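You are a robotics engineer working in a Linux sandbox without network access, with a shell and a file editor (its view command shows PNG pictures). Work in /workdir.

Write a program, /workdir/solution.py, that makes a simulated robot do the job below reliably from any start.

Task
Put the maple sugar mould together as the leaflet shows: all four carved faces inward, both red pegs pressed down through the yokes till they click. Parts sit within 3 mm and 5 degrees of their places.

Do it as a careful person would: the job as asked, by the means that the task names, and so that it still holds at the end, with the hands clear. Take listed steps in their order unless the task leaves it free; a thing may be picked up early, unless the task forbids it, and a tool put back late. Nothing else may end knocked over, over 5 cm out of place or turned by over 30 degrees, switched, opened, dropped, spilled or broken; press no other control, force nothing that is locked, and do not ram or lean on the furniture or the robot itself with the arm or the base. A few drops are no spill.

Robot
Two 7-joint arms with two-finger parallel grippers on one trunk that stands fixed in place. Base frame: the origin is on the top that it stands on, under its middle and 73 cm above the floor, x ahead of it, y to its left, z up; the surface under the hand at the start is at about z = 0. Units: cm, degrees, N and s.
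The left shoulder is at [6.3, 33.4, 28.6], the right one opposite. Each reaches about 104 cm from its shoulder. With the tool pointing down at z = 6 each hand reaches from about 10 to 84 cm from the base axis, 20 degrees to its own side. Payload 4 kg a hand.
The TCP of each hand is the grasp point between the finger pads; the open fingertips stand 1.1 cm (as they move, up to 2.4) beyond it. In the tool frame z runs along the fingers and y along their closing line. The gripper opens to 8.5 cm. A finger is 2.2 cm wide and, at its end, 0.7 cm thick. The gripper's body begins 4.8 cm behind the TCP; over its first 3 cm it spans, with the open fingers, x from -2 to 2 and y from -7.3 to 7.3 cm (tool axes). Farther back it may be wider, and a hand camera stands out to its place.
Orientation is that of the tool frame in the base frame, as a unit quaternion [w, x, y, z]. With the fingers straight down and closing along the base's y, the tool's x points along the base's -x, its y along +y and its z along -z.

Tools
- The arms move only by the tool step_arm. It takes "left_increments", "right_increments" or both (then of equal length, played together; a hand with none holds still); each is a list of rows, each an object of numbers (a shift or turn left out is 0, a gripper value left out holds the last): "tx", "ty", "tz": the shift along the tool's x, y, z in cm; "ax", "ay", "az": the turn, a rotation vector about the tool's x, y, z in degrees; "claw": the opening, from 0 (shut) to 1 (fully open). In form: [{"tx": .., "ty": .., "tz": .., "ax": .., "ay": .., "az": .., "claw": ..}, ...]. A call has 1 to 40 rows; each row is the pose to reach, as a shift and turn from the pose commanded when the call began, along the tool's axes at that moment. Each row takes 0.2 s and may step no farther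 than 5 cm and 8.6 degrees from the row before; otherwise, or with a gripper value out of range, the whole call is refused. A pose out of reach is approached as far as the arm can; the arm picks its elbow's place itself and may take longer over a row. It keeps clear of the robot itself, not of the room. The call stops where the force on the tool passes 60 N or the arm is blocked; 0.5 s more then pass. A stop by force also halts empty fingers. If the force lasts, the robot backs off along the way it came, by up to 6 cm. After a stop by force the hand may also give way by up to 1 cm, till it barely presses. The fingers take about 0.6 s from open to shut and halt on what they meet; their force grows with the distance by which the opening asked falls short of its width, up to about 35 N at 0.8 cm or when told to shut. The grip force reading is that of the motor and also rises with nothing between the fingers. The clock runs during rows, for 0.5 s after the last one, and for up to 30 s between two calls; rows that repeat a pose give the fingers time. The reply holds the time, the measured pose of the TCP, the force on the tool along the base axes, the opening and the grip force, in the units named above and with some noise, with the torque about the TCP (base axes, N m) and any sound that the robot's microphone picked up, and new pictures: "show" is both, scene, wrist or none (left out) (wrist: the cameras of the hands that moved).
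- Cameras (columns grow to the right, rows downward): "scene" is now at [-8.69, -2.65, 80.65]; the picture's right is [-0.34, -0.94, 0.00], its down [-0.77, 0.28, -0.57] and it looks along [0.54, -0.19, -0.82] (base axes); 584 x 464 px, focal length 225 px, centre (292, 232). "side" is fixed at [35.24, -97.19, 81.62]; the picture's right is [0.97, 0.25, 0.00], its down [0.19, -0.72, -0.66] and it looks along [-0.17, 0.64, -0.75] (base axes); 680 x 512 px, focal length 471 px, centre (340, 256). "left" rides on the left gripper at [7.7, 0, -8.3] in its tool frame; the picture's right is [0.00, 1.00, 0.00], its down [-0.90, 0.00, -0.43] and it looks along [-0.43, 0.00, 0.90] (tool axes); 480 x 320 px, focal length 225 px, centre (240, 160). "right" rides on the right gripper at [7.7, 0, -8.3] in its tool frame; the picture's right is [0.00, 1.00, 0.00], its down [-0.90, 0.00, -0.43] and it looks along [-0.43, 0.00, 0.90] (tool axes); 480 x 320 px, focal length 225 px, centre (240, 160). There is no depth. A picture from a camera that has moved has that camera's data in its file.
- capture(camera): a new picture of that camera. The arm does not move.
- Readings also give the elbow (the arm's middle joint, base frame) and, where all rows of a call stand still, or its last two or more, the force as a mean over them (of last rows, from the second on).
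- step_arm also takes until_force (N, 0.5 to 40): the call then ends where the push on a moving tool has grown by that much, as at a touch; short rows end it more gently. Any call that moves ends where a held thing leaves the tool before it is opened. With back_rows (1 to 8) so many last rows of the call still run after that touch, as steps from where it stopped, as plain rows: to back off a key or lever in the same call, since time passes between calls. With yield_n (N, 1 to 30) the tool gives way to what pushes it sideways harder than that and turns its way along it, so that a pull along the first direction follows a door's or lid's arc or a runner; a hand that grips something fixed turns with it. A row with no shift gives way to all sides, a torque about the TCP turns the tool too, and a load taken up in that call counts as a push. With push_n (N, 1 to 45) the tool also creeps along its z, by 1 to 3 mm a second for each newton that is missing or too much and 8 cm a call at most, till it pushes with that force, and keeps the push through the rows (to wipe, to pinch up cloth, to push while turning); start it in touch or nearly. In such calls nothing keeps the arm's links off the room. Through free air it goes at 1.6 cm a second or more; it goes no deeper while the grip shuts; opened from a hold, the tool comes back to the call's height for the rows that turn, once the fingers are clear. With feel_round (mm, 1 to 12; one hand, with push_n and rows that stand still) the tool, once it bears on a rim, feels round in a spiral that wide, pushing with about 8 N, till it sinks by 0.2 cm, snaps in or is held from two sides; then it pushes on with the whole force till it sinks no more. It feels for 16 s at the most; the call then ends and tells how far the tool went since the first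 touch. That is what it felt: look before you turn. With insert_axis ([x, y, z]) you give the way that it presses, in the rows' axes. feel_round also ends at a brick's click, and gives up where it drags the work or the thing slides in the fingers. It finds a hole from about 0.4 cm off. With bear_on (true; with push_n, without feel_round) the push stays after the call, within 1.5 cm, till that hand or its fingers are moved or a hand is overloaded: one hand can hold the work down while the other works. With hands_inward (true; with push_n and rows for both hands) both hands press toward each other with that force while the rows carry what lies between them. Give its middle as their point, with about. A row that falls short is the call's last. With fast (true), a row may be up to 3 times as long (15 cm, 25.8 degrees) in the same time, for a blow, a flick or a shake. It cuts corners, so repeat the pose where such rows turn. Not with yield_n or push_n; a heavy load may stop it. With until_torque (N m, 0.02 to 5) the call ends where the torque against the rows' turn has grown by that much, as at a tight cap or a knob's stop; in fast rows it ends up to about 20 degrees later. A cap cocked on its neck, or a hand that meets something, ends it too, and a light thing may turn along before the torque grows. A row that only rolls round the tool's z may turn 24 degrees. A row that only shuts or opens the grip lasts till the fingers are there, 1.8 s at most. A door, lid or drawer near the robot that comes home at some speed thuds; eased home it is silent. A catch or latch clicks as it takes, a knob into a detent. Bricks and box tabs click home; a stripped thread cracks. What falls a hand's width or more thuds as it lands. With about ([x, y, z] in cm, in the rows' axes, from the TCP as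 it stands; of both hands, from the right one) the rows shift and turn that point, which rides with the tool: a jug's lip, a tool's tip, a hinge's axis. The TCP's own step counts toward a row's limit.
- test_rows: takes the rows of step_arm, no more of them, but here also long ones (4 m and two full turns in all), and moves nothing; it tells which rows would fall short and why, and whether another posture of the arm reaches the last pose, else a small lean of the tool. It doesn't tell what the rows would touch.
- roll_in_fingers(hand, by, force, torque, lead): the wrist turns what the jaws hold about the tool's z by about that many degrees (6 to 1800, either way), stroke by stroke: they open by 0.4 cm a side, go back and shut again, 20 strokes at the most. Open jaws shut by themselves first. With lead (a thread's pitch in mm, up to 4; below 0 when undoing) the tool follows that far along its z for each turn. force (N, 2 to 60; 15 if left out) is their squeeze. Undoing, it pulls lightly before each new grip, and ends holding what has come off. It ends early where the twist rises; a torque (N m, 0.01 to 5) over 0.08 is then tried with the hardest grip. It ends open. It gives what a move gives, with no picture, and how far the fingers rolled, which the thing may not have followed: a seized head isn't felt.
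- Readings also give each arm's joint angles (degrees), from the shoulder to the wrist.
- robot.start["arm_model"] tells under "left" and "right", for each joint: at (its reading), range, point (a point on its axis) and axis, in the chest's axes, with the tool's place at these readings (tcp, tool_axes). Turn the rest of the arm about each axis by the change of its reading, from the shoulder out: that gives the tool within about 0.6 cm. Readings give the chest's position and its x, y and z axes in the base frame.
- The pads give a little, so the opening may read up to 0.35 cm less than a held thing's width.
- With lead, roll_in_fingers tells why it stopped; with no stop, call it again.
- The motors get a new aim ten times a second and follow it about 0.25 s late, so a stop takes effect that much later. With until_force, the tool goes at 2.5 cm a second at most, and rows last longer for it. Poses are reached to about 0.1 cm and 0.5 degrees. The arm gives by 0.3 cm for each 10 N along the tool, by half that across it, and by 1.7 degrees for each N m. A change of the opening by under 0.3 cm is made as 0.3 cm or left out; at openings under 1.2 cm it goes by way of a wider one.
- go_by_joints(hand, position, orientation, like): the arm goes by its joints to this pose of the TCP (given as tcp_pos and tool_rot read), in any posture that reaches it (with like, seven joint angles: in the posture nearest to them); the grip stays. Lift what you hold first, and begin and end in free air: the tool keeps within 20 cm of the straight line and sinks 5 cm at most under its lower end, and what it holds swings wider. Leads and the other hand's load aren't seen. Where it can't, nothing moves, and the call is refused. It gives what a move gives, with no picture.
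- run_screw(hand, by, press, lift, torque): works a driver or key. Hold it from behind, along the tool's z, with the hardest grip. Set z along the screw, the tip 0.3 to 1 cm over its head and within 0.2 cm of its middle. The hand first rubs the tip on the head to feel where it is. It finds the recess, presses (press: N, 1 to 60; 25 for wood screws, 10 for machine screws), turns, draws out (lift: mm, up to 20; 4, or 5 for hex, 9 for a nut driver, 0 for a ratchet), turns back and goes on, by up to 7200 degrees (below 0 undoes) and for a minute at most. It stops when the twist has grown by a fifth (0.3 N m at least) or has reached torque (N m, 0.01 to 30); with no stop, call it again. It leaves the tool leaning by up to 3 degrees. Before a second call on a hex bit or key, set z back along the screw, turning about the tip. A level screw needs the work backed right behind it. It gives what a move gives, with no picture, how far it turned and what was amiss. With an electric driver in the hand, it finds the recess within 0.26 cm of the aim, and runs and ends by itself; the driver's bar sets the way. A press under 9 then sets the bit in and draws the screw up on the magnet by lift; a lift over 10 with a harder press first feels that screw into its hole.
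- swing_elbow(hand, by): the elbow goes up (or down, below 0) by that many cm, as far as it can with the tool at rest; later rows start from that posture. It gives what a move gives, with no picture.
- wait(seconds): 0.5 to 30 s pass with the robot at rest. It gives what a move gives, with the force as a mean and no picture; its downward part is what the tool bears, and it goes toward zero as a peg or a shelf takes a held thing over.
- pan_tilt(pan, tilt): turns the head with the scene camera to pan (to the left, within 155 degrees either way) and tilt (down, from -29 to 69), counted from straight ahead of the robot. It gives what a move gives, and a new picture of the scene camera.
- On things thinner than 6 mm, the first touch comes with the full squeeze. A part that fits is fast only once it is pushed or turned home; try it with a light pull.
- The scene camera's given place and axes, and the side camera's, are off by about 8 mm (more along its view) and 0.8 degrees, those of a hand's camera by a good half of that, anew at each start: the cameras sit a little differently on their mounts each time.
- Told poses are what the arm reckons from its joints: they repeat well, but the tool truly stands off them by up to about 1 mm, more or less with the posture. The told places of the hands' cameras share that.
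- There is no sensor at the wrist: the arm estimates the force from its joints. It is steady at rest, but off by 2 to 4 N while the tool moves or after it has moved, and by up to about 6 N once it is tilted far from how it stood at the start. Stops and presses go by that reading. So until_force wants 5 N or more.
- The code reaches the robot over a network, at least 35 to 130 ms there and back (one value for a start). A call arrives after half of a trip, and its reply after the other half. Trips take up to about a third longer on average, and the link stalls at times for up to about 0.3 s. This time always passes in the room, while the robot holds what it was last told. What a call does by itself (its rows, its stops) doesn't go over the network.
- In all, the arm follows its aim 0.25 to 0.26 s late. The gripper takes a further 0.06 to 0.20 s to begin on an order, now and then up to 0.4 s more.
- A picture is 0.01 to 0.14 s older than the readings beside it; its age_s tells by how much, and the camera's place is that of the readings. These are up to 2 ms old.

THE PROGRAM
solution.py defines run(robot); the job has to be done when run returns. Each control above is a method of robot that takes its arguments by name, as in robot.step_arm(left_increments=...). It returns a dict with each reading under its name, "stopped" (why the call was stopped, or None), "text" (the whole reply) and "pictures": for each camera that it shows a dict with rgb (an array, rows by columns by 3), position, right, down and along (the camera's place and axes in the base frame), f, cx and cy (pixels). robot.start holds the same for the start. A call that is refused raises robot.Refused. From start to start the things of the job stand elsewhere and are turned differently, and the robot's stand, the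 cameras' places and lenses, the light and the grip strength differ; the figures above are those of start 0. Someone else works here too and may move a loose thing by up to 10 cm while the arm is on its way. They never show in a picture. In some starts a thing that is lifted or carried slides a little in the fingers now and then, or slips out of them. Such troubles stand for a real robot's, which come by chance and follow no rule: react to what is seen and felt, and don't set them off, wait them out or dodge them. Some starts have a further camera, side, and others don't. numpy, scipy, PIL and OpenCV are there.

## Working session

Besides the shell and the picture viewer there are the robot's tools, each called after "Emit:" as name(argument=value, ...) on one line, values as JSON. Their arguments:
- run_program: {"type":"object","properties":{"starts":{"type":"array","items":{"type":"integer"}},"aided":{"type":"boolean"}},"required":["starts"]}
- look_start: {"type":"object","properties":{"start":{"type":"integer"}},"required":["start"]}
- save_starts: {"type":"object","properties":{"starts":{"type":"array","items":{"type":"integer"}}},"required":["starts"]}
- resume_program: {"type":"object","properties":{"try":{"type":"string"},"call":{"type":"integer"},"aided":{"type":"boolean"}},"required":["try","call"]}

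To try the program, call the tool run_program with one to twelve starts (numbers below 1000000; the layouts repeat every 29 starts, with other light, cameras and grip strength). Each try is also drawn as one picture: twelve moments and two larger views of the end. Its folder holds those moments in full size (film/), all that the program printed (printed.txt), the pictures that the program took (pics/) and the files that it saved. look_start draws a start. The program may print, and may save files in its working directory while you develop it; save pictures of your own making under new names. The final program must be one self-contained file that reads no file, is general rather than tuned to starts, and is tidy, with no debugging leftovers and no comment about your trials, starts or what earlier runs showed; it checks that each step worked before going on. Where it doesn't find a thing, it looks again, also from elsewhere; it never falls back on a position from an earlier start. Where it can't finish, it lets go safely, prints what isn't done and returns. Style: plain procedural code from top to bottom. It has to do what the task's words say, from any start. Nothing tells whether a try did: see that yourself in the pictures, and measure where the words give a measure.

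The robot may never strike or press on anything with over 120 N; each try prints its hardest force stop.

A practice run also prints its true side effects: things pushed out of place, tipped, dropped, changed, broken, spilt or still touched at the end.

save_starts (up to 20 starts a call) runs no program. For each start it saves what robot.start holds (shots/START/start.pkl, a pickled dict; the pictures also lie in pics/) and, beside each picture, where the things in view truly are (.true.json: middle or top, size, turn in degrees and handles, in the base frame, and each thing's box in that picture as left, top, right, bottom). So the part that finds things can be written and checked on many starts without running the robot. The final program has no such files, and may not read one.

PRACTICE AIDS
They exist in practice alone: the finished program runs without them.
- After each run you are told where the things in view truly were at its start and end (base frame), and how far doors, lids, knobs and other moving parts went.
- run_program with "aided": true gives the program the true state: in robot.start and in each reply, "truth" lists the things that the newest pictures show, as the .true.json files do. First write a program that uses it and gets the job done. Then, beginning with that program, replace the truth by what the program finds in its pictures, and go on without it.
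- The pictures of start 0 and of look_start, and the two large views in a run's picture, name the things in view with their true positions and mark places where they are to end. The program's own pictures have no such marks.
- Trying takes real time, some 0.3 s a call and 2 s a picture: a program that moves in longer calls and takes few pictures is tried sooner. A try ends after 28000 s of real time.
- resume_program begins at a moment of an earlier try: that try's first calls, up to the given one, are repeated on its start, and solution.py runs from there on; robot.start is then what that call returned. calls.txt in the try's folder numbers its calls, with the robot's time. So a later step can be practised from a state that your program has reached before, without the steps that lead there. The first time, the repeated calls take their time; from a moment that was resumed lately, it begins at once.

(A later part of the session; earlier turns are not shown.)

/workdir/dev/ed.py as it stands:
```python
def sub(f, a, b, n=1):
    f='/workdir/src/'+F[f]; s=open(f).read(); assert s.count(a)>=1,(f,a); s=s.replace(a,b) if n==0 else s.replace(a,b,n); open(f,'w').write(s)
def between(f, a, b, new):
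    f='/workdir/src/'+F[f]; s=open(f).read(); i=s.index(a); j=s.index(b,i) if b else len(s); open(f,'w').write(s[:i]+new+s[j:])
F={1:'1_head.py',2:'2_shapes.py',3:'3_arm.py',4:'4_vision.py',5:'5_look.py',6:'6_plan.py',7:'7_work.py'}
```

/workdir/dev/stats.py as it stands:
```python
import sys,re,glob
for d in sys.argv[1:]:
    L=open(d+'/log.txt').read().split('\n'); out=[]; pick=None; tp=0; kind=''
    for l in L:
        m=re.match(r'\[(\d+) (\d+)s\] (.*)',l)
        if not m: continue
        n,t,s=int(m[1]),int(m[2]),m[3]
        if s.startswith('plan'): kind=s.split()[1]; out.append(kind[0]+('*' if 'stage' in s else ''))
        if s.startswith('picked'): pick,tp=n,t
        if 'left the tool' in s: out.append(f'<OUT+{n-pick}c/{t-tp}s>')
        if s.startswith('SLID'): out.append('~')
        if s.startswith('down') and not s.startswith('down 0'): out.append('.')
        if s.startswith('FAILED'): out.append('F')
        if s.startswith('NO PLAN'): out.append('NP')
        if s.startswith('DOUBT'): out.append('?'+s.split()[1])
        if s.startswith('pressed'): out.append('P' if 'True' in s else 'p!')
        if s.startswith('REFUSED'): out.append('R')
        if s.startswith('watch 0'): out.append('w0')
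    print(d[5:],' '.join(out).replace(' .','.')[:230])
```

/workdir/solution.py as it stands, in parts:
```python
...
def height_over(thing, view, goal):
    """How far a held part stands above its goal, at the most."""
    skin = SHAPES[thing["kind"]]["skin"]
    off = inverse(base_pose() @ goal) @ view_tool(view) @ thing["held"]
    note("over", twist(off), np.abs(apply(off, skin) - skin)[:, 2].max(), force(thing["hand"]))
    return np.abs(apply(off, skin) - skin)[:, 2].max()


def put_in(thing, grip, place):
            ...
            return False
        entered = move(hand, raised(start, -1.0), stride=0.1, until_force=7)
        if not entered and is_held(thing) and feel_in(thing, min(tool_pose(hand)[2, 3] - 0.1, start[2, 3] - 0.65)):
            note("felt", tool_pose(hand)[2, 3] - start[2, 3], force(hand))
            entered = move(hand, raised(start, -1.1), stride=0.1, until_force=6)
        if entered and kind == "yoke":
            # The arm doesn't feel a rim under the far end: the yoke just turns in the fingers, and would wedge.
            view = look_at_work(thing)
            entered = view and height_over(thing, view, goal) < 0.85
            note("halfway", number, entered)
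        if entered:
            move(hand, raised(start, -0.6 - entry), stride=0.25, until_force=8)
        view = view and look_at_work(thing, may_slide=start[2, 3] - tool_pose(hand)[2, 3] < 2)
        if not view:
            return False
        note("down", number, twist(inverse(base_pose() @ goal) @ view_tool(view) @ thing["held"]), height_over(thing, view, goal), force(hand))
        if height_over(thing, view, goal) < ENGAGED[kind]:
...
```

Emit:
run_program(starts=[240,250,254,258,262,326,271,224,226,228,216,110])

```text
start 240: the program ran to its end; ended at 1271 s after 490 calls; force stops 0; side effects: none; picture: runs/031_start240/film.png
truly, at the start (base frame, cm): mould base middle [15.7, 10.6, 1.1], turned -87.0 degrees; mould side middle [21.9, 34.3, 3.3], turned -75.0 degrees; mould end middle [23.3, -20.6, 3.9], turned -113.0 degrees; notched yoke middle [18.6, -12.7, 1.5], turned -106.0 degrees; mould side middle [36.5, 30.4, 3.3], turned -59.0 degrees; mould end middle [27.9, -27.7, 3.9], turned -90.0 degrees; notched yoke middle [36.5, -20.8, 1.5], turned -144.0 degrees; locking peg middle [36.7, -30.9, 5.3], turned 74.0 degrees; locking peg middle [35.3, -35.7, 5.3], turned 74.0 degrees; water pitcher middle [51.2, -2.1, 9.5], turned 120.0 degrees; plastic tumbler middle [51.0, -29.0, 5.3], turned 90.0 degrees; plastic tumbler middle [54.0, -20.0, 5.3], turned 90.0 degrees; plastic tumbler middle [54.0, -38.0, 5.3], turned 90.0 degrees; leaflet middle [55.5, 34.8, 13.3], turned -86.0 degrees; peg block middle [36.0, -33.3, 1.6], turned -106.0 degrees
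truly, at the end (base frame, cm): mould base middle [15.7, 10.7, 1.1], turned -87.0 degrees; mould side middle [12.3, 10.5, 4.7], turned 93.0 degrees; mould end middle [15.5, 15.7, 6.1], turned 3.0 degrees; notched yoke middle [16.0, 3.1, 7.5], turned -87.0 degrees; mould side middle [19.1, 10.8, 4.7], turned -87.0 degrees; mould end middle [15.9, 5.7, 6.1], turned -177.0 degrees; notched yoke middle [15.4, 18.1, 7.5], turned -87.0 degrees; locking peg middle [16.0, 3.1, 6.1], turned -88.0 degrees; locking peg middle [15.4, 18.1, 6.1], turned 14.0 degrees; peg block middle [36.0, -33.3, 1.6], turned -105.0 degrees; leaflet middle [55.5, 34.8, 13.3], turned -86.0 degrees; plastic tumbler middle [54.0, -38.0, 5.3], turned 90.0 degrees; plastic tumbler middle [51.0, -29.0, 5.3], turned 90.0 degrees
truly, parts that move: cubby 11 door turns from 0 (shut) to 95 (open) degrees: 0 at the start, 0 to 0 on the way, 0 at the end
The mould is together.

start 250: the program ran to its end; ended at 994 s after 374 calls; force stops 0; side effects: none; picture: runs/031_start250/film.png
truly, at the start (base frame, cm): mould base middle [26.1, 25.0, 1.1], turned 165.0 degrees; mould side middle [24.4, 50.1, 3.3], turned -86.0 degrees; mould end middle [17.4, -2.6, 3.9], turned -104.0 degrees; notched yoke middle [34.1, 11.0, 1.5], turned -102.0 degrees; mould side middle [33.2, 45.3, 3.3], turned -100.0 degrees; mould end middle [30.9, -18.7, 3.9], turned -86.0 degrees; notched yoke middle [22.0, -20.9, 1.5], turned 121.0 degrees; locking peg middle [41.1, -14.9, 5.3], turned 66.0 degrees; locking peg middle [39.0, -19.4, 5.3], turned 66.0 degrees; leaflet middle [50.4, 48.0, 13.3], turned -89.0 degrees; water pitcher middle [51.2, 12.9, 9.5], turned 120.0 degrees; plastic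 tumbler middle [54.0, -5.0, 5.3], turned 90.0 degrees; plastic tumbler middle [51.0, -14.0, 5.3], turned 90.0 degrees; peg block middle [40.0, -17.2, 1.6], turned -114.0 degrees; plastic tumbler middle [54.0, -23.0, 5.3], turned 90.0 degrees
truly, at the end (base frame, cm): mould base middle [26.1, 24.9, 1.1], turned 165.0 degrees; mould side middle [25.2, 21.6, 4.7], turned 165.0 degrees; mould end middle [30.9, 23.5, 6.1], turned -105.0 degrees; notched yoke middle [18.9, 26.8, 7.5], turned -15.0 degrees; mould side middle [27.0, 28.1, 4.7], turned -15.0 degrees; mould end middle [21.3, 26.2, 6.1], turned 75.0 degrees; notched yoke middle [33.4, 22.9, 7.5], turned -15.0 degrees; locking peg middle [33.3, 22.9, 6.1], turned 148.0 degrees; locking peg middle [18.9, 26.8, 6.1], turned -35.0 degrees; leaflet middle [50.4, 48.0, 13.3], turned -89.0 degrees
The mould is together.

start 254: the program ran to its end; ended at 1772 s after 621 calls; force stops 0; side effects: none; picture: runs/031_start254/film.png
truly, at the start (base frame, cm): mould base middle [27.9, 13.8, 1.1], turned -176.0 degrees; mould side middle [16.7, 36.4, 3.3], turned -113.0 degrees; mould end middle [26.4, -15.6, 3.9], turned -58.0 degrees; notched yoke middle [32.7, -35.0, 1.5], turned -4.0 degrees; mould side middle [36.8, 36.7, 3.3], turned -100.0 degrees; mould end middle [17.5, -26.9, 3.9], turned -79.0 degrees; notched yoke middle [16.0, 1.3, 1.5], turned -96.0 degrees; locking peg middle [37.1, -18.7, 5.3], turned 89.0 degrees; locking peg middle [37.0, -23.7, 5.3], turned 89.0 degrees; plastic tumbler middle [54.0, -15.0, 5.3], turned 90.0 degrees; plastic tumbler middle [51.0, -24.0, 5.3], turned 90.0 degrees; water pitcher middle [51.2, 2.9, 9.5], turned 120.0 degrees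; peg block middle [37.1, -21.2, 1.6], turned -91.0 degrees; plastic tumbler middle [54.0, -33.0, 5.3], turned 90.0 degrees; leaflet middle [52.8, 41.2, 13.3], turned -90.0 degrees
truly, at the end (base frame, cm): mould base middle [28.0, 13.8, 1.1], turned -176.0 degrees; mould side middle [28.3, 10.4, 4.7], turned -176.0 degrees; mould end middle [33.0, 14.2, 6.1], turned -86.0 degrees; notched yoke middle [35.5, 14.3, 7.5], turned -176.0 degrees; mould side middle [27.8, 17.2, 4.7], turned 4.0 degrees; mould end middle [23.0, 13.5, 6.1], turned 94.0 degrees; notched yoke middle [20.5, 13.2, 7.5], turned -176.0 degrees; locking peg middle [35.4, 14.2, 6.1], turned 4.0 degrees; locking peg middle [20.5, 13.2, 6.1], turned 4.0 degrees; leaflet middle [52.8, 41.2, 13.3], turned -90.0 degrees; plastic tumbler middle [54.0, -33.0, 5.3], turned 90.0 degrees; peg block middle [37.0, -21.2, 1.6], turned -91.0 degrees; plastic tumbler middle [51.0, -24.0, 5.3], turned 90.0 degrees
The mould is together.

start 258: the program ran to its end; ended at 1115 s after 431 calls; force stops 0; side effects: none; picture: runs/031_start258/film.png
truly, at the start (base frame, cm): mould base middle [24.7, 28.2, 1.1], turned -15.0 degrees; mould side middle [23.8, 50.8, 3.3], turned -105.0 degrees; mould end middle [12.7, 3.5, 3.9], turned -125.0 degrees; notched yoke middle [33.3, 6.8, 1.5], turned 98.0 degrees; mould side middle [35.5, 49.0, 3.3], turned -68.0 degrees; mould end middle [15.7, -4.6, 3.9], turned -83.0 degrees; notched yoke middle [41.0, -33.2, 1.5], turned 87.0 degrees; locking peg middle [38.5, -16.2, 5.3], turned 89.0 degrees; locking peg middle [38.5, -21.2, 5.3], turned 89.0 degrees; leaflet middle [54.3, 47.6, 13.3], turned -93.0 degrees; plastic tumbler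 middle [54.0, -5.0, 5.3], turned 90.0 degrees; plastic tumbler middle [51.0, -14.0, 5.3], turned 90.0 degrees; water pitcher middle [51.2, 12.9, 9.5], turned 120.0 degrees; plastic tumbler middle [54.0, -23.0, 5.3], turned 90.0 degrees; peg block middle [38.5, -18.7, 1.6], turned -91.0 degrees
truly, at the end (base frame, cm): mould base middle [24.8, 28.2, 1.1], turned -15.0 degrees; mould side middle [24.0, 24.9, 4.7], turned 165.0 degrees; mould end middle [20.0, 29.5, 6.1], turned 75.0 degrees; notched yoke middle [17.6, 30.1, 7.5], turned 165.0 degrees; mould side middle [25.7, 31.5, 4.7], turned -15.0 degrees; mould end middle [29.7, 26.9, 6.1], turned -105.0 degrees; notched yoke middle [32.1, 26.3, 7.5], turned 165.0 degrees; locking peg middle [17.6, 30.0, 6.1], turned -16.0 degrees; locking peg middle [32.1, 26.3, 6.1], turned -16.0 degrees; leaflet middle [54.3, 47.6, 13.3], turned -93.0 degrees
The mould is together.

start 262: the program ran to its end; ended at 1033 s after 391 calls; force stops 0; side effects: none; picture: runs/031_start262/film.png
truly, at the start (base frame, cm): mould base middle [22.1, 14.3, 1.1], turned -32.0 degrees; mould side middle [20.3, 36.8, 3.3], turned -80.0 degrees; mould end middle [10.6, -3.0, 3.9], turned -63.0 degrees; notched yoke middle [3.0, -21.8, 1.5], turned 74.0 degrees; mould side middle [32.4, 44.7, 3.3], turned -88.0 degrees; mould end middle [24.3, -24.9, 3.9], turned -97.0 degrees; notched yoke middle [19.5, -39.7, 1.5], turned 93.0 degrees; locking peg middle [33.3, -27.5, 5.3], turned 84.0 degrees; locking peg middle [32.8, -32.5, 5.3], turned 84.0 degrees; plastic tumbler middle [46.0, -19.0, 5.3], turned 90.0 degrees; plastic tumbler middle [49.0, -28.0, 5.3], turned 90.0 degrees; plastic tumbler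 middle [49.0, -10.0, 5.3], turned 90.0 degrees; water pitcher middle [46.2, 7.9, 9.5], turned 120.0 degrees; peg block middle [33.0, -30.0, 1.6], turned -96.0 degrees; leaflet middle [49.7, 43.9, 13.3], turned -95.0 degrees
truly, at the end (base frame, cm): mould base middle [22.2, 14.4, 1.1], turned -32.0 degrees; mould side middle [24.0, 17.3, 4.7], turned -33.0 degrees; mould end middle [26.4, 11.7, 6.1], turned -123.0 degrees; notched yoke middle [28.5, 10.3, 7.5], turned -33.0 degrees; mould side middle [20.4, 11.6, 4.7], turned 147.0 degrees; mould end middle [18.0, 17.1, 6.1], turned 57.0 degrees; notched yoke middle [15.9, 18.5, 7.5], turned 147.0 degrees; locking peg middle [15.9, 18.5, 6.1], turned 148.0 degrees; locking peg middle [28.5, 10.3, 6.1], turned 147.0 degrees; leaflet middle [49.7, 43.9, 13.3], turned -95.0 degrees; peg block middle [33.0, -30.0, 1.6], turned -97.0 degrees; plastic tumbler middle [49.0, -28.0, 5.3], turned 90.0 degrees
The mould is together.

start 326: the program ran to its end; ended at 1064 s after 409 calls; force stops 0; side effects: none; picture: runs/031_start326/film.png
truly, at the start (base frame, cm): mould base middle [18.1, 10.1, 1.1], turned -165.0 degrees; mould side middle [21.3, 46.7, 3.3], turned -114.0 degrees; mould end middle [21.7, -13.8, 3.9], turned -83.0 degrees; notched yoke middle [9.3, -9.8, 1.5], turned -97.0 degrees; mould side middle [30.2, 36.5, 3.3], turned -91.0 degrees; mould end middle [20.6, -21.7, 3.9], turned -63.0 degrees; notched yoke middle [35.8, -35.2, 1.5], turned 47.0 degrees; locking peg middle [33.9, -22.0, 5.3], turned 56.0 degrees; locking peg middle [31.1, -26.1, 5.3], turned 56.0 degrees; water pitcher middle [46.2, 7.9, 9.5], turned 120.0 degrees; plastic tumbler middle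 [49.0, -28.0, 5.3], turned 90.0 degrees; plastic tumbler middle [46.0, -19.0, 5.3], turned 90.0 degrees; plastic tumbler middle [49.0, -10.0, 5.3], turned 90.0 degrees; peg block middle [32.5, -24.1, 1.6], turned -124.0 degrees; leaflet middle [45.3, 43.7, 13.3], turned -86.0 degrees
truly, at the end (base frame, cm): mould base middle [18.3, 10.3, 1.1], turned -167.0 degrees; mould side middle [19.1, 7.0, 4.7], turned -167.0 degrees; mould end middle [13.5, 9.2, 6.1], turned 103.0 degrees; notched yoke middle [25.6, 12.0, 7.5], turned -167.0 degrees; mould side middle [17.6, 13.6, 4.7], turned 13.0 degrees; mould end middle [23.2, 11.5, 6.1], turned -77.0 degrees; notched yoke middle [11.0, 8.6, 7.5], turned -167.0 degrees; locking peg middle [11.0, 8.6, 6.1], turned 14.0 degrees; locking peg middle [25.6, 12.0, 6.1], turned 13.0 degrees; leaflet middle [45.3, 43.7, 13.3], turned -86.0 degrees; plastic tumbler middle [49.0, -28.0, 5.3], turned 90.0 degrees; peg block middle [32.4, -24.1, 1.6], turned -124.0 degrees
The mould is together.

start 271: the program ran to its end; ended at 1318 s after 469 calls; force stops 0; side effects: none; picture: runs/031_start271/film.png
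truly, at the start (base frame, cm): mould base middle [22.5, 17.7, 1.1], turned -166.0 degrees; mould side middle [23.6, 40.9, 3.3], turned -90.0 degrees; mould end middle [12.2, -17.6, 3.9], turned -122.0 degrees; notched yoke middle [19.4, -6.0, 1.5], turned 89.0 degrees; mould side middle [33.3, 40.8, 3.3], turned -122.0 degrees; mould end middle [16.3, -25.3, 3.9], turned -65.0 degrees; notched yoke middle [21.1, -44.9, 1.5], turned -128.0 degrees; locking peg middle [33.9, -23.4, 5.3], turned 90.0 degrees; locking peg middle [33.9, -28.4, 5.3], turned 90.0 degrees; water pitcher middle [51.2, 2.9, 9.5], turned 120.0 degrees; plastic tumbler middle [51.0, -24.0, 5.3], turned 90.0 degrees; plastic tumbler middle [54.0, -33.0, 5.3], turned 90.0 degrees; plastic tumbler middle [54.0, -15.0, 5.3], turned 90.0 degrees; peg block middle [33.9, -25.9, 1.6], turned -90.0 degrees; leaflet middle [54.7, 39.5, 13.3], turned -97.0 degrees
truly, at the end (base frame, cm): mould base middle [22.6, 17.6, 1.1], turned -167.0 degrees; mould side middle [21.8, 20.9, 4.7], turned 12.0 degrees; mould end middle [27.5, 18.6, 6.1], turned -77.0 degrees; notched yoke middle [29.9, 19.1, 7.5], turned 13.0 degrees; mould side middle [23.3, 14.2, 4.7], turned -167.0 degrees; mould end middle [17.7, 16.5, 6.1], turned 103.0 degrees; notched yoke middle [15.3, 15.9, 7.5], turned -167.0 degrees; locking peg middle [29.9, 19.1, 6.1], turned 13.0 degrees; locking peg middle [15.2, 15.9, 6.1], turned 12.0 degrees; leaflet middle [54.7, 39.5, 13.3], turned -97.0 degrees; peg block middle [33.9, -25.9, 1.6], turned -90.0 degrees; plastic tumbler middle [54.0, -33.0, 5.3], turned 90.0 degrees; plastic tumbler middle [51.0, -24.0, 5.3], turned 90.0 degrees
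The mould is together.

start 224: the program ran to its end; ended at 1006 s after 381 calls; force stops 0; side effects: none; picture: runs/031_start224/film.png
truly, at the start (base frame, cm): mould base middle [24.4, 21.9, 1.1], turned 174.0 degrees; mould side middle [27.1, 41.1, 3.3], turned -82.0 degrees; mould end middle [27.7, 4.8, 3.9], turned -77.0 degrees; notched yoke middle [17.0, 0.3, 1.5], turned -74.0 degrees; mould side middle [34.8, 43.0, 3.3], turned -102.0 degrees; mould end middle [11.8, -13.6, 3.9], turned -77.0 degrees; notched yoke middle [16.5, -20.3, 1.5], turned -173.0 degrees; locking peg middle [31.9, -24.0, 5.3], turned 81.0 degrees; locking peg middle [31.2, -29.0, 5.3], turned 81.0 degrees; leaflet middle [56.4, 50.0, 13.3], turned -92.0 degrees; plastic tumbler middle [51.0, -14.0, 5.3], turned 90.0 degrees; plastic tumbler middle [54.0, -5.0, 5.3], turned 90.0 degrees; plastic tumbler middle [54.0, -23.0, 5.3], turned 90.0 degrees; water pitcher middle [51.2, 12.9, 9.5], turned 120.0 degrees; peg block middle [31.6, -26.5, 1.6], turned -99.0 degrees
truly, at the end (base frame, cm): mould base middle [24.7, 21.8, 1.1], turned 174.0 degrees; mould side middle [25.1, 25.2, 4.7], turned -6.0 degrees; mould end middle [19.7, 22.4, 6.1], turned 84.0 degrees; notched yoke middle [17.3, 22.6, 7.5], turned 174.0 degrees; mould side middle [24.4, 18.4, 4.7], turned 174.0 degrees; mould end middle [29.7, 21.3, 6.1], turned -96.0 degrees; notched yoke middle [32.2, 20.9, 7.5], turned 174.0 degrees; locking peg middle [17.3, 22.6, 6.1], turned 174.0 degrees; locking peg middle [32.2, 20.9, 6.1], turned 173.0 degrees; leaflet middle [56.4, 50.0, 13.3], turned -92.0 degrees; peg block middle [31.5, -26.5, 1.6], turned -99.0 degrees
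The mould is together.

start 226: the program ran to its end; ended at 979 s after 395 calls; force stops 0; side effects: none; picture: runs/031_start226/film.png
truly, at the start (base frame, cm): mould base middle [26.4, 15.1, 1.1], turned -88.0 degrees; mould side middle [23.5, 38.1, 3.3], turned -59.0 degrees; mould end middle [14.4, -11.8, 3.9], turned -61.0 degrees; notched yoke middle [16.6, -22.2, 1.5], turned -45.0 degrees; mould side middle [35.8, 30.4, 3.3], turned -90.0 degrees; mould end middle [25.4, -21.8, 3.9], turned -59.0 degrees; notched yoke middle [8.6, 3.2, 1.5], turned 12.0 degrees; locking peg middle [33.8, -25.5, 5.3], turned 93.0 degrees; locking peg middle [34.1, -30.5, 5.3], turned 93.0 degrees; water pitcher middle [51.2, 2.9, 9.5], turned 120.0 degrees; plastic tumbler middle [54.0, -15.0, 5.3], turned 90.0 degrees; plastic tumbler middle [51.0, -24.0, 5.3], turned 90.0 degrees; leaflet middle [53.4, 38.8, 13.3], turned -81.0 degrees; peg block middle [33.9, -28.0, 1.6], turned -87.0 degrees; plastic tumbler middle [54.0, -33.0, 5.3], turned 90.0 degrees
truly, at the end (base frame, cm): mould base middle [26.2, 14.4, 1.1], turned -87.0 degrees; mould side middle [22.8, 14.2, 4.7], turned 92.0 degrees; mould end middle [25.9, 19.4, 6.1], turned 2.0 degrees; notched yoke middle [26.4, 6.8, 7.5], turned -88.0 degrees; mould side middle [29.5, 14.5, 4.7], turned -88.0 degrees; mould end middle [26.4, 9.4, 6.1], turned -178.0 degrees; notched yoke middle [25.8, 21.8, 7.5], turned -88.0 degrees; locking peg middle [25.8, 21.8, 6.1], turned 93.0 degrees; locking peg middle [26.4, 6.8, 6.1], turned 93.0 degrees; leaflet middle [53.4, 38.8, 13.3], turned -81.0 degrees; peg block middle [33.9, -28.0, 1.6], turned -87.0 degrees; plastic tumbler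 middle [54.0, -33.0, 5.3], turned 90.0 degrees
The mould is together.

start 228: the program ran to its end; ended at 1136 s after 414 calls; force stops 0; side effects: none; picture: runs/031_start228/film.png
truly, at the start (base frame, cm): mould base middle [33.4, 11.5, 1.1], turned -93.0 degrees; mould side middle [14.3, 26.4, 3.3], turned -99.0 degrees; mould end middle [34.6, -18.7, 3.9], turned -63.0 degrees; notched yoke middle [44.3, -28.2, 1.5], turned -177.0 degrees; mould side middle [28.5, 39.2, 3.3], turned -109.0 degrees; mould end middle [19.8, -21.5, 3.9], turned -53.0 degrees; notched yoke middle [26.6, -19.5, 1.5], turned 6.0 degrees; locking peg middle [36.1, -30.6, 5.3], turned 91.0 degrees; locking peg middle [36.2, -35.6, 5.3], turned 91.0 degrees; water pitcher middle [51.2, 2.9, 9.5], turned 120.0 degrees; plastic tumbler middle [51.0, -24.0, 5.3], turned 90.0 degrees; plastic tumbler middle [54.0, -33.0, 5.3], turned 90.0 degrees; plastic tumbler middle [54.0, -15.0, 5.3], turned 90.0 degrees; peg block middle [36.1, -33.1, 1.6], turned -89.0 degrees; leaflet middle [55.9, 41.2, 13.3], turned -90.0 degrees
truly, at the end (base frame, cm): mould base middle [33.5, 12.0, 1.1], turned -94.0 degrees; mould side middle [30.2, 12.3, 4.7], turned 86.0 degrees; mould end middle [33.9, 17.0, 6.1], turned -4.0 degrees; notched yoke middle [34.1, 19.5, 7.5], turned 86.0 degrees; mould side middle [37.0, 11.8, 4.7], turned -94.0 degrees; mould end middle [33.2, 7.1, 6.1], turned 176.0 degrees; notched yoke middle [33.0, 4.6, 7.5], turned -94.0 degrees; locking peg middle [34.1, 19.5, 6.1], turned 86.0 degrees; locking peg middle [32.9, 4.5, 6.1], turned 85.0 degrees; leaflet middle [55.9, 41.2, 13.3], turned -90.0 degrees; peg block middle [36.1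, -33.1, 1.6], turned -88.0 degrees; plastic tumbler middle [54.0, -33.0, 5.3], turned 90.0 degrees; plastic tumbler middle [51.0, -24.0, 5.3], turned 90.0 degrees
truly, parts that move: cubby 11 door turns from 0 (shut) to 95 (open) degrees: 0 at the start, 0 to 0 on the way, 0 at the end
The mould is together.

start 216: the program ran to its end; ended at 1226 s after 440 calls; force stops 0; side effects: none; picture: runs/031_start216/film.png
truly, at the start (base frame, cm): mould base middle [26.7, 11.3, 1.1], turned -13.0 degrees; mould side middle [27.8, 34.8, 3.3], turned -98.0 degrees; mould end middle [24.9, -6.2, 3.9], turned -78.0 degrees; notched yoke middle [35.7, -38.6, 1.5], turned 13.0 degrees; mould side middle [38.0, 39.9, 3.3], turned -79.0 degrees; mould end middle [24.4, -22.6, 3.9], turned -82.0 degrees; notched yoke middle [3.7, -25.8, 1.5], turned 91.0 degrees; locking peg middle [30.7, -19.6, 5.3], turned 78.0 degrees; locking peg middle [29.6, -24.4, 5.3], turned 78.0 degrees; plastic tumbler middle [54.0, -15.0, 5.3], turned 90.0 degrees; water pitcher middle [51.2, 2.9, 9.5], turned 120.0 degrees; plastic tumbler middle [51.0, -24.0, 5.3], turned 90.0 degrees; leaflet middle [56.7, 39.0, 13.3], turned -92.0 degrees; peg block middle [30.1, -22.0, 1.6], turned -102.0 degrees; plastic tumbler middle [54.0, -33.0, 5.3], turned 90.0 degrees
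truly, at the end (base frame, cm): mould base middle [26.5, 11.3, 1.1], turned -13.0 degrees; mould side middle [27.2, 14.6, 4.7], turned -13.0 degrees; mould end middle [31.4, 10.2, 6.1], turned -103.0 degrees; notched yoke middle [33.7, 9.6, 7.5], turned -13.0 degrees; mould side middle [25.7, 8.0, 4.7], turned 167.0 degrees; mould end middle [21.6, 12.5, 6.1], turned 77.0 degrees; notched yoke middle [19.2, 13.0, 7.5], turned 167.0 degrees; locking peg middle [19.2, 13.0, 6.1], turned 167.0 degrees; locking peg middle [33.7, 9.6, 6.1], turned 168.0 degrees; leaflet middle [56.7, 39.0, 13.3], turned -92.0 degrees; plastic tumbler middle [54.0, -33.0, 5.3], turned 90.0 degrees; peg block middle [30.1, -22.0, 1.6], turned -103.0 degrees; plastic tumbler middle [51.0, -24.0, 5.3], turned 90.0 degrees
The mould is together.

start 110: the program ran to its end; ended at 994 s after 373 calls; force stops 0; side effects: none; picture: runs/031_start110/film.png
truly, at the start (base frame, cm): mould base middle [26.4, 15.1, 1.1], turned -88.0 degrees; mould side middle [23.5, 38.1, 3.3], turned -59.0 degrees; mould end middle [14.4, -11.8, 3.9], turned -61.0 degrees; notched yoke middle [16.6, -22.2, 1.5], turned -45.0 degrees; mould side middle [35.8, 30.4, 3.3], turned -90.0 degrees; mould end middle [25.4, -21.8, 3.9], turned -59.0 degrees; notched yoke middle [8.6, 3.2, 1.5], turned 12.0 degrees; locking peg middle [33.8, -25.5, 5.3], turned 93.0 degrees; locking peg middle [34.1, -30.5, 5.3], turned 93.0 degrees; leaflet middle [53.4, 38.8, 13.3], turned -81.0 degrees; water pitcher middle [51.2, 2.9, 9.5], turned 120.0 degrees; plastic tumbler middle [54.0, -15.0, 5.3], turned 90.0 degrees; plastic tumbler middle [51.0, -24.0, 5.3], turned 90.0 degrees; plastic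 tumbler middle [54.0, -33.0, 5.3], turned 90.0 degrees; peg block middle [33.9, -28.0, 1.6], turned -87.0 degrees
truly, at the end (base frame, cm): mould base middle [26.4, 15.1, 1.1], turned -88.0 degrees; mould side middle [23.0, 14.9, 4.7], turned 92.0 degrees; mould end middle [26.2, 20.1, 6.1], turned 2.0 degrees; notched yoke middle [26.6, 7.5, 7.5], turned -88.0 degrees; mould side middle [29.8, 15.2, 4.7], turned -88.0 degrees; mould end middle [26.6, 10.1, 6.1], turned -178.0 degrees; notched yoke middle [26.1, 22.5, 7.5], turned -88.0 degrees; locking peg middle [26.1, 22.5, 6.1], turned 92.0 degrees; locking peg middle [26.6, 7.5, 6.1], turned 93.0 degrees; leaflet middle [53.4, 38.8, 13.3], turned -81.0 degrees; peg block middle [33.9, -28.0, 1.6], turned -87.0 degrees; plastic tumbler middle [54.0, -33.0, 5.3], turned 90.0 degrees; plastic tumbler middle [51.0, -24.0, 5.3], turned 90.0 degrees
The mould is together.
```

```bash
cd /workdir && python3 dev/stats.py runs/031_*; for d in runs/031_*; do echo $d; grep -B1 "halfway" $d/log.txt | grep -v '^--' | paste - - | sed 's/\[[0-9]* [0-9]*s\] //g' | cut -c1-170; done
```

```text
031_start110 s ~ s e e ~ y y p ~ P p P
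031_start216 s s e ~ e y y p ~ P p ?peg F p P
031_start224 s s e e y ~ y ~ p P p P
031_start226 s s ~. ~.. e e y y ~ p ~ P p P
031_start228 s s e e y ~ ~. y ~ p ~ P p ~ P
031_start240 s ~ s e e y ~ ~. ~. y ~ p ~ P p <OUT+4c/11s> F p R ~ ~. P
031_start250 s s e e ~ y y ~ p P p P
031_start254 s ~ s <OUT+2c/4s> F s e e y y <OUT+3c/9s> F y* y R ~ ~ ?base F y ~ ~. p P p P
031_start258 s ~ s e e y y ~. p P p ~ ~ ~. ~. P
031_start262 s s e e ~ y y p ~ P p P
031_start271 s s e <OUT+2c/4s> F e e ~ y ~ y p P p P
031_start326 s s ~. e e y ~ y p P p ~ P
runs/031_start110
over [-0.024  0.063  0.367  0.085  0.054  0.015] 0.374 [-0.6 -1.4 -1.4]	halfway 0 True
over [-0.039  0.098  0.565 -0.322  0.474  0.036] 0.617 [ 1.1 -3.8  1.4]	halfway 0 True
runs/031_start216
over [-0.058  0.025  0.494  0.052 -0.318  0.373] 0.526 [1.7 0.1 0.2]	halfway 0 True
over [-0.006 -0.016  0.581 -0.184  0.118 -0.025] 0.596 [-0.6 -0.4  1. ]	halfway 0 True
runs/031_start224
over [-0.083 -0.01   0.533  0.021 -0.32  -0.271] 0.565 [ 1.8 -1.4  1. ]	halfway 0 True
over [0.031 0.085 0.442 0.017 0.569 0.256] 0.498 [-2.7  0.5  0.9]	halfway 0 True
runs/031_start226
over [ 0.054  0.     0.537  0.272 -0.06   0.136] 0.547 [-0.1 -1.5  0.3]	halfway 0 True
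over [0.074 0.119 0.437 0.455 0.643 0.571] 0.507 [0.5 2.1 0.5]	halfway 0 True
runs/031_start228
over [ 0.02  -0.031  0.912 -0.364 -2.337 -0.591] 1.147 [0.9 0.9 3.9]	halfway 0 False
over [ 0.068  0.027  0.459 -0.113  0.39   0.716] 0.500 [-1.2  0.   0.3]	halfway 1 True
over [-0.032 -0.037  0.544 -0.005 -0.076 -0.067] 0.552 [-1.9  0.1  0.3]	halfway 0 True
runs/031_start240
over [-0.049 -0.017  0.849 -0.029  2.162  0.022] 1.060 [1.8 0.3 5.3]	halfway 0 False
over [ 0.019 -0.007  0.876  0.157  2.149  0.31 ] 1.088 [0.5 1.1 5.2]	halfway 1 False
over [-0.083  0.088  0.323  0.319 -0.371 -0.302] 0.364 [0.5 0.1 2.9]	halfway 2 True
over [0.122 0.02  0.417 0.332 0.571 0.353] 0.478 [1.4 1.8 2.1]	halfway 0 True
runs/031_start250
over [-0.041  0.     0.516 -0.204 -0.192  0.091] 0.538 [-0.6  0.2  0.9]	halfway 0 True
over [0.039 0.011 0.495 0.221 0.103 0.183] 0.509 [-0.1  1.6 -0.2]	halfway 0 True
runs/031_start254
over [-0.042 -0.058  0.393  0.159 -0.059  0.177] 0.401 [-0.4  0.5 -0.2]	halfway 0 True
over [-0.04   0.022  0.869 -0.426 -2.658  0.153] 1.136 [-0.6  5.   1.1]	halfway 0 False
over [-0.036  0.048  0.858  0.411 -3.269 -0.027] 1.184 [-2.2  4.5  1.6]	halfway 0 False
over [ 0.079 -0.019  0.524  0.169 -0.942  0.185] 0.619 [-1.5  4.9 -1.4]	halfway 1 True
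runs/031_start258
over [ 0.011  0.015  0.454  0.072  0.045 -0.221] 0.460 [-0.4  0.2  0. ]	halfway 0 True
over [-0.081  0.014  0.82  -0.013  3.187  0.314] 1.131 [-1.3 -1.8  1.8]	halfway 0 False
over [ 0.045 -0.05   0.498  0.273 -0.016  0.553] 0.504 [-0.3  1.5 -1.5]	halfway 1 True
runs/031_start262
over [0.025 0.011 0.355 0.146 0.14  0.464] 0.371 [ 1.1 -1.7  0.7]	halfway 0 True
over [ 0.036  0.022  0.559 -0.011  0.508  0.09 ] 0.609 [ 1.3 -1.   0.8]	halfway 0 True
runs/031_start271
over [ 0.063  0.117  0.505  0.036  0.    -0.434] 0.505 [-0.1 -1.3  0.7]	halfway 0 True
over [-0.05   0.057  0.42  -0.099 -0.005  0.694] 0.422 [1.1 2.4 0.8]	halfway 0 True
runs/031_start326
over [ 0.029  0.122  0.424 -0.266 -0.198  0.151] 0.448 [-0.7 -0.6  0.1]	halfway 0 True
over [-0.031  0.017  0.452 -0.001  0.181 -0.05 ] 0.470 [ 0.2 -0.4  0.2]	halfway 0 True
```

```bash
cd /workdir && grep -n "REFUSED" -B3 -A32 runs/031_start254/log.txt | cut -c1-210
```

```text
204-[422 1294s] refit yoke [24.529 -6.063  5.6    1.065 89.996 -1.067] 0.827 57.000
205-[424 1297s] refit yoke [24.533 -6.058  5.6    0.854 89.998 -0.856] 0.907 55.500
206-[425 1298s] picked [-0.001  0.045  0.01   0.175 -0.335 -0.338] 1.990
207:[430 1309s] REFUSED go_by_joints it found no way there; nothing moved [  8.4  21.7 -27.8 111.9 -45.4  81.6  97.7] [-28.203  38.405   0.98  132.836 -60.917  64.407  -8.498]
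208-[432 1316s] watch 24 113.228
209-[437 1330s] held [ 0.015  0.011 -0.077 -0.016  0.31   0.01 ] 0.719 0.719 217.400 1 0.097
210-[437 1330s] mould [((0.46), 104), ((0.94), 386), ((0.93), 333), ((0.73), 221), ((0.79), 160), ((0.8), 267), ((0.92), 224)] [ 0.016  0.021 -0.07  -0.019  0.146 -0.021]
211-[437 1330s] miss [ 0.096  0.065 -3.953  0.121  0.081 -0.192]
212-[440 1334s] held [-0.001 -0.014 -0.044 -0.002  0.366  0.007] 0.683 0.683 173.700 1 0.079
213-[440 1334s] mould [((0.42), 219), ((0.9), 268), ((0.92), 215), ((0.55), 143), ((0.79), 166), ((0.86), 250), ((0.8), 173)] [ 0.002 -0.025 -0.039  0.004  0.472  0.028]
214-[440 1334s] miss [ 0.052  0.023 -0.637 -0.412 -0.171 -0.001]
215-[443 1337s] SLID [-0.059 -0.019 -0.017  0.017  3.162  0.065] 0.726 0.726 208.300 1 0.643
216-[443 1337s] mould [((0.48), 218), ((0.93), 314), ((0.69), 245), ((0.67), 129), ((0.79), 164), ((0.85), 242), ((0.85), 210)] [ 0.003 -0.041  0.002  0.028 -0.021  0.091]
217-[443 1337s] miss [ 0.011  0.026 -0.085  0.035 -2.936  0.248]
218-[444 1340s] last [-0.004 -0.044  0.014  0.371  0.07  -0.458]
219-[447 1343s] SLID [ 0.063 -0.013 -0.012 -0.001 -2.383  0.017] 0.753 0.753 151.400 1 0.477
220-[447 1343s] mould [((0.57), 215), ((0.93), 234), ((0.92), 158), ((0.64), 129), ((0.81), 153), ((0.86), 242), ((0.9), 149)] [-0.003 -0.023  0.007  0.002  0.134  0.033]
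221-[447 1343s] over [-0.04   0.022  0.869 -0.426 -2.658  0.153] 1.136 [-0.6  5.   1.1]
222-[447 1343s] halfway 0 False
223-[449 1343s] held [ 0.009 -0.014 -0.006 -0.001 -0.08   0.015] 0.763 0.763 151.400 1 0.023
224-[449 1343s] mould [((0.61), 213), ((0.93), 234), ((0.94), 158), ((0.68), 129), ((0.83), 153), ((0.88), 242), ((0.92), 150)] [ 0.003 -0.024  0.003  0.002  0.089  0.028]
225-[449 1343s] over [-0.046  0.03   0.866 -0.4   -2.61   0.229] 1.128 [-0.6  5.   1.1]
226-[449 1343s] down 0 [-0.046  0.03   0.866 -0.4   -2.61   0.229] 1.128 [-0.6  5.   1.1]
227-[449 1343s] over [-0.046  0.03   0.866 -0.4   -2.61   0.229] 1.128 [-0.6  5.   1.1]
228-[452 1347s] held [-0.013 -0.001  0.005 -0.008 -0.157  0.017] 0.648 0.648 170.700 1 0.047
229-[452 1347s] mould [((0.37), 213), ((0.84), 266), ((0.95), 286), ((0.64), 148), ((0.74), 164), ((0.88), 240), ((0.8), 166)] [-0.007 -0.002  0.006 -0.008 -0.089  0.019]
230-[452 1347s] DOUBT base 0.368 213.000
231-[452 1347s] FAILED
232-[455 1351s] seated? end [ 0.014  0.236 -0.063  0.176  0.095 -0.103] 0.559 0.847 209.500
233-[455 1351s] seated? end [-0.023 -0.205 -0.058 -0.227  0.009 -0.471] 0.689 0.786 193.200
234-[455 1351s] seated? yoke [-0.04   0.172 -0.073  0.489  0.032  0.084] 0.878 0.894 329.000
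235-[473 1396s] seated? end [ 0.016  0.15   0.026  0.929  0.218 -0.375] 0.800 0.772 461.900
236-[473 1396s] seated? end [-0.016 -0.152 -0.01  -0.499 -0.214 -0.464] 0.822 0.827 323.000
237-[473 1396s] seated? yoke [ 0.025  0.129 -0.033  1.657 -0.117 -0.147] 0.915 0.893 763.600
238-[473 1396s] found side []
239-[473 1396s] found block [((0.9), 1056, [37.1, -21.2, 0.0, 0.1, -0.0, -91.4])]
```

```bash
cd /workdir && grep -n "plan side" -A60 runs/031_start226/log.txt | sed -n 28,100p | cut -c1-190
```

```text
44-[99 320s] refit side [ 23.515  38.097  -0.006   0.085  -0.053 -59.162] 0.781 240.800
45-[100 321s] picked [ 0.021 -0.033 -0.033 -0.058  0.221  0.157] 1.530
46-[104 340s] watch 12 162.321
47-[108 349s] held [ 0.015  0.01  -0.071  0.011 -0.026 -0.027] 0.866 0.866 521.900 1 0.078
48-[108 349s] mould [((0.9), 640), ((0.87), 706), ((0.89), 530)] [ 0.017  0.008 -0.059  0.026  0.019 -0.023]
49-[108 349s] miss [-0.029 -0.079 -8.791 -0.039  0.108 -0.158]
50-[111 354s] held [ 0.013  0.005 -0.065  0.025 -0.056  0.015] 0.831 0.831 501.000 1 0.076
51-[111 354s] mould [((0.82), 598), ((0.67), 583), ((0.77), 508)] [ 0.015  0.006 -0.065 -0.008  0.051  0.023]
52-[111 354s] miss [-0.068  0.026 -0.647  0.05   0.17   0.378]
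53-[114 356s] held [ 0.019  0.008 -0.067 -0.039  0.113  0.029] 0.806 0.806 462.100 1 0.094
54-[114 356s] mould [((0.78), 529), ((0.64), 561), ((0.79), 471)] [ 0.011  0.01  -0.047 -0.068  0.017  0.016]
55-[114 356s] miss [-0.021  0.07  -0.335  0.144 -0.348 -0.138]
56-[115 358s] last [ 0.024 -0.033 -0.002  0.05   0.215 -0.288]
57-[117 362s] STOP step_arm stopped in row 3 (right hand): the force on the tool changed by as much as was asked; the commanded pose now lies on the
58-[119 362s] held [ 0.021 -0.    -0.119 -0.032 -0.36  -0.091] 0.811 0.811 373.200 1 0.184
59-[119 362s] mould [((0.71), 467), ((0.62), 515), ((0.81), 391)] [ 0.017 -0.    -0.112 -0.041 -0.32  -0.084]
60-[119 362s] over [ 0.2    0.045  0.412  0.184  0.093 -0.169] 0.431 [ 1.1  1.3 -0.7]
61-[119 362s] down 0 [ 0.2    0.045  0.412  0.184  0.093 -0.169] 0.431 [ 1.1  1.3 -0.7]
62-[119 362s] over [ 0.2    0.045  0.412  0.184  0.093 -0.169] 0.431 [ 1.1  1.3 -0.7]
63-[122 365s] held [ 0.032 -0.004 -0.122 -0.003 -0.417 -0.094] 0.822 0.822 490.600 1 0.197
64-[122 365s] mould [((0.81), 602), ((0.74), 579), ((0.85), 509)] [ 0.016 -0.007 -0.108  0.02  -0.373 -0.07 ]
65-[122 365s] miss [-0.074 -0.032 -0.97  -0.177 -0.037  0.092]
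66-[125 367s] held [ 0.035 -0.    -0.118 -0.052 -0.372 -0.067] 0.843 0.843 453.800 1 0.186
67-[125 367s] mould [((0.8), 527), ((0.72), 551), ((0.86), 469)] [ 0.008 -0.001 -0.077 -0.059 -0.436 -0.067]
68-[125 367s] miss [ 0.03   0.063 -0.287  0.428 -0.057  0.098]
69-[126 369s] last [ 0.06   0.042 -0.048 -0.138 -0.047 -0.482]
70-[130 373s] SLID [-0.027  0.007 -0.141 -0.011  1.23   0.008] 0.765 0.765 374.100 1 0.378
71-[130 373s] mould [((0.72), 466), ((0.65), 507), ((0.78), 382)] [ 0.     0.007 -0.011 -0.014  0.053  0.008]
72-[130 373s] over [ 0.251 -0.002  0.379  0.055 -1.911  0.153] 0.713 [0.3 0.2 8.7]
73-[130 373s] down 1 [ 0.251 -0.002  0.379  0.055 -1.911  0.153] 0.713 [0.3 0.2 8.7]
74-[130 373s] over [ 0.251 -0.002  0.379  0.055 -1.911  0.153] 0.713 [0.3 0.2 8.7]
75-[133 376s] held [-0.001  0.006  0.007 -0.014 -0.01   0.012] 0.817 0.817 483.000 1 0.013
76-[133 376s] mould [((0.8), 575), ((0.69), 564), ((0.87), 485)] [-0.002  0.005  0.009 -0.014 -0.022  0.012]
77-[133 376s] miss [-0.088  0.094 -0.448 -0.063  1.073 -0.096]
78-[136 378s] held [-0.006  0.004  0.012  0.007 -0.043  0.001] 0.778 0.778 462.100 1 0.022
79-[136 378s] mould [((0.79), 531), ((0.68), 550), ((0.82), 463)] [-0.004  0.004  0.007  0.006 -0.016  0.003]
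80-[136 378s] miss [ 0.008 -0.072 -0.348 -0.49   0.003 -0.038]
81-[137 380s] last [ 0.01   0.012  0.021  0.003  0.005 -0.026]
82-[139 384s] STOP step_arm stopped in row 3 (right hand): the force on the tool changed by as much as was asked; the commanded pose now lies on the
83-[141 384s] SLID [ 0.018  0.002  0.066 -0.014 -1.59   0.   ] 0.730 0.730 375.100 1 0.375
84-[141 384s] mould [((0.76), 467), ((0.63), 512), ((0.78), 382)] [ 0.018  0.006 -0.058 -0.023 -0.323 -0.027]
85-[141 384s] over [ 0.1   -0.032  0.391  0.009  1.903 -0.135] 0.723 [ 1.7  2.1 -0.2]
86-[141 384s] down 2 [ 0.1   -0.032  0.391  0.009  1.903 -0.135] 0.723 [ 1.7  2.1 -0.2]
87-[141 384s] over [ 0.1   -0.032  0.391  0.009  1.903 -0.135] 0.723 [ 1.7  2.1 -0.2]
88-[144 387s] held [ 0.044  0.004 -0.06   0.017 -0.5   -0.052] 0.835 0.835 485.300 1 0.152
89-[144 387s] mould [((0.82), 598), ((0.68), 576), ((0.82), 503)] [ 0.03   0.001 -0.067  0.044 -0.398 -0.032]
90-[144 387s] miss [ 0.111  0.067 -0.838 -0.015 -1.824  0.192]
91-[147 389s] held [ 0.045  0.006 -0.054 -0.022 -0.446 -0.035] 0.759 0.759 447.600 1 0.137
92-[147 389s] mould [((0.78), 524), ((0.62), 545), ((0.76), 461)] [ 0.013  0.007 -0.042 -0.031 -0.369 -0.036]
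93-[147 389s] miss [-0.133  0.06  -0.335  0.156  0.277  0.14 ]
94-[148 392s] last [ 0.008 -0.    -0.019  0.153 -0.296 -0.434]
95-[152 395s] held [ 0.047  0.006 -0.109 -0.016 -0.378 -0.042] 0.799 0.799 350.800 1 0.180
96-[152 395s] mould [((0.73), 460), ((0.61), 493), ((0.79), 368)] [ 0.012  0.006 -0.087 -0.023 -0.348 -0.042]
97-[152 395s] over [ 0.127 -0.013  0.031 -0.023 -0.003 -0.072] 0.032 [ 0.3 -0.3  5. ]
98-[152 395s] down 3 [ 0.127 -0.013  0.031 -0.023 -0.003 -0.072] 0.032 [ 0.3 -0.3  5. ]
99-[152 395s] over [ 0.127 -0.013  0.031 -0.023 -0.003 -0.072] 0.032 [ 0.3 -0.3  5. ]
100-[157 401s] seated? side [-0.108  0.074  0.11   0.309  0.154 -0.079] 0.876 0.865 770.000
```

```bash
cd /workdir && awk '/plan peg/{c++} c==2' runs/031_start258/log.txt | grep -v " over \| mould " | cut -c1-170 | head -50; echo; awk '/plan peg/{c++} c==2' runs/031_start216/log.txt | cut -c1-170 | head -14
```

```text
[344 917s] refit peg [ 38.488 -16.217   0.602   0.011  -0.024 -91.043] 0.821 63.300
[344 917s] around [('tumbler', (0.72), 69), ('block', (0.95), 118)]
[346 921s] refit peg [ 38.51  -16.238   0.602   0.011  -0.024 -91.043] 0.709 78.600
[348 924s] refit peg [ 38.53  -16.306   0.602   0.011  -0.023 -91.042] 0.805 107.800
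[349 925s] picked [-0.04  -0.006  0.007 -0.218  0.184  0.   ] 2.000
[353 937s] watch 13 252.376
[357 947s] held [-0.103 -0.001  0.088  0.017  1.148 -0.02 ] 0.656 0.656 154.000 1 0.135
[357 947s] miss [ 0.003 -0.037 -1.782 -0.232 -0.575 -0.133]
[360 950s] held [-0.105 -0.005  0.084  0.013  1.278 -0.014] 0.638 0.638 150.400 1 0.134
[360 950s] miss [ 0.043 -0.04  -0.665  0.027 -0.109  0.146]
[363 953s] held [-0.078 -0.015  0.051  0.011  1.116 -0.009] 0.624 0.624 150.100 1 0.117
[363 953s] miss [ 0.062 -0.044 -0.449 -0.024  0.03  -0.044]
[364 956s] last [-0.067  0.012  0.021 -0.024  0.03  -0.044]
[366 960s] STOP step_arm stopped in row 4 (right hand): the force on the tool changed by as much as was asked; the commanded pose now lies on the
[368 960s] SLID [-0.077  0.001  0.22  -0.013 -3.26   0.012] 0.643 0.467 139.300 85 0.724
[368 960s] down 0 [ 0.714 -0.14   6.803 -0.376 -3.494 -0.173] 6.850 [-0.6 -0.2 -0.8]
[371 965s] held [-0.064  0.004  0.095 -0.003 -0.103  0.001] 0.520 0.520 156.000 85 0.129
[371 965s] miss [-0.889 -0.126 -0.507 -0.079  3.965 -0.009]
[374 969s] SLID [-0.374 -0.001  0.446  0.002  2.533 -0.001] 0.591 0.591 156.500 85 0.587
[374 969s] miss [ 0.083 -0.064 -0.025 -0.355 -2.769  0.337]
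[375 974s] last [ 0.047  0.06  -0.016  0.288 -0.133 -0.12 ]
[377 978s] STOP step_arm stopped in row 5 (right hand): the force on the tool changed by as much as was asked; the commanded pose now lies on the
[379 978s] SLID [ 0.283  0.008 -0.574 -0.005  2.143  0.004] 0.607 0.000 144.600 85 0.938
[379 978s] down 1 [-0.867 -0.086  7.043 -0.193  2.297  0.225] 7.077 [-0.6  0.5  0. ]
[382 983s] SLID [ 0.184  0.014 -0.178 -0.007 -1.823  0.006] 0.673 0.560 186.400 85 0.259
[382 983s] miss [ 0.637  0.044 -1.522  0.281 -0.424 -0.02 ]
[385 988s] held [-0.141  0.008  0.134 -0.006  1.447  0.005] 0.616 0.616 150.200 1 0.195
[385 988s] miss [-0.029 -0.026 -0.337 -0.074  0.29  -0.354]
[386 991s] last [ 0.008  0.042  0.018  0.071 -0.38   0.121]
[390 1000s] down 2 [-0.174 -0.055  0.128 -0.149  0.342 -0.278] 0.135 [-1.2 -1.4  4.2]
[395 1005s] seated? end [ 0.112 -0.067  0.086  0.149 -0.011  0.122] 0.918 0.907 210.500
[395 1005s] seated? end [-0.205  0.302 -0.134  0.918  1.751  1.261] 0.745 0.737 103.900
[401 1025s] STOP step_arm stopped in row 15 (right hand): the force on the tool changed by as much as was asked; the commanded pose now lies on th
[401 1025s] touch 0.711 [-0.2 -0.6  0.2]
[402 1030s] SOUND heard: snap
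[402 1030s] pressed 0.131 [-0.5 -3.4 22.1] True
[427 1090s] seated? end [-0.123 -0.014  0.038  0.3    0.645  0.418] 0.850 0.857 591.600
[427 1090s] seated? end [ 0.163  0.104  0.027  0.394 -1.194 -0.305] 0.865 0.875 663.000
[431 1115s] cpu 273.861

[314 838s] plan peg left 3.787 [   0.       0.      10.286 -180.       0.       0.   ] mould [ 33.817   9.702   1.929   0.047  -0.105 -12.683]
[320 868s] refit peg [  29.584  -24.684    0.598    0.001   -0.016 -102.359] 0.406 42.600
[320 868s] around [('tumbler', (0.77), 63), ('block', (0.96), 122)]
[322 871s] refit peg [  29.603  -24.67     0.598    0.      -0.017 -102.36 ] 0.402 67.000
[322 871s] DOUBT peg 0.402 67.000
[322 871s] FAILED
[359 972s] seated? end [-0.101 -0.037  0.035 -0.178  0.053  0.518] 0.887 0.859 886.600
[359 972s] seated? end [ 0.124  0.024  0.027  0.051 -0.419  0.055] 0.865 0.859 1064.200
[359 972s] found side []
[359 972s] found block [((0.94), 1322, [30.2, -22.2, -0.0, -0.0, -0.0, -102.5])]
[359 972s] found end []
[359 972s] found yoke []
[359 972s] found peg [ 29.629 -24.692   9.344] [  29.675  -24.615    0.597   -0.002   -0.023 -102.461] 0.000
[359 972s] found peg [19.19  12.751  9.951] [ 19.241  12.981   1.305   0.056  -0.093 -12.878] 0.000
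```

```bash
cd /workdir/dev && python3 - <<'E'
from ed import *
sub(7,'height_over(thing, view, goal) < 0.85','height_over(thing, view, goal) < entry - 0.15')
E
cd /workdir && python3 dev/final.py /workdir/solution.py && python3 -c "import solution" && diff runs/030_start266/solution.py solution.py; grep -n "note(\|pickle\|open(" solution.py
```

```text
unused top set()
2185 lines
1996a1997,2003
> def height_over(thing, view, goal):
>     """How far a held part stands above its goal, at the most."""
>     skin = SHAPES[thing["kind"]]["skin"]
>     off = inverse(base_pose() @ goal) @ view_tool(view) @ thing["held"]
>     return np.abs(apply(off, skin) - skin)[:, 2].max()
> 
> 
2019a2027,2030
>         if entered and kind == "yoke":
>             # The arm doesn't feel a rim under the far end: the yoke just turns in the fingers, and would wedge.
>             view = look_at_work(thing)
>             entered = view and height_over(thing, view, goal) < entry - 0.15
2022c2033
<         view = look_at_work(thing, may_slide=start[2, 3] - tool_pose(hand)[2, 3] < 2)
---
>         view = view and look_at_work(thing, may_slide=start[2, 3] - tool_pose(hand)[2, 3] < 2)
2025,2027c2036
<         off = inverse(base_pose() @ goal) @ view_tool(view) @ thing["held"]
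<         lift = (apply(off, SHAPES[kind]["skin"]) - SHAPES[kind]["skin"])[:, 2]
<         if np.abs(lift).max() < ENGAGED[kind]:
---
>         if height_over(thing, view, goal) < ENGAGED[kind]:
```

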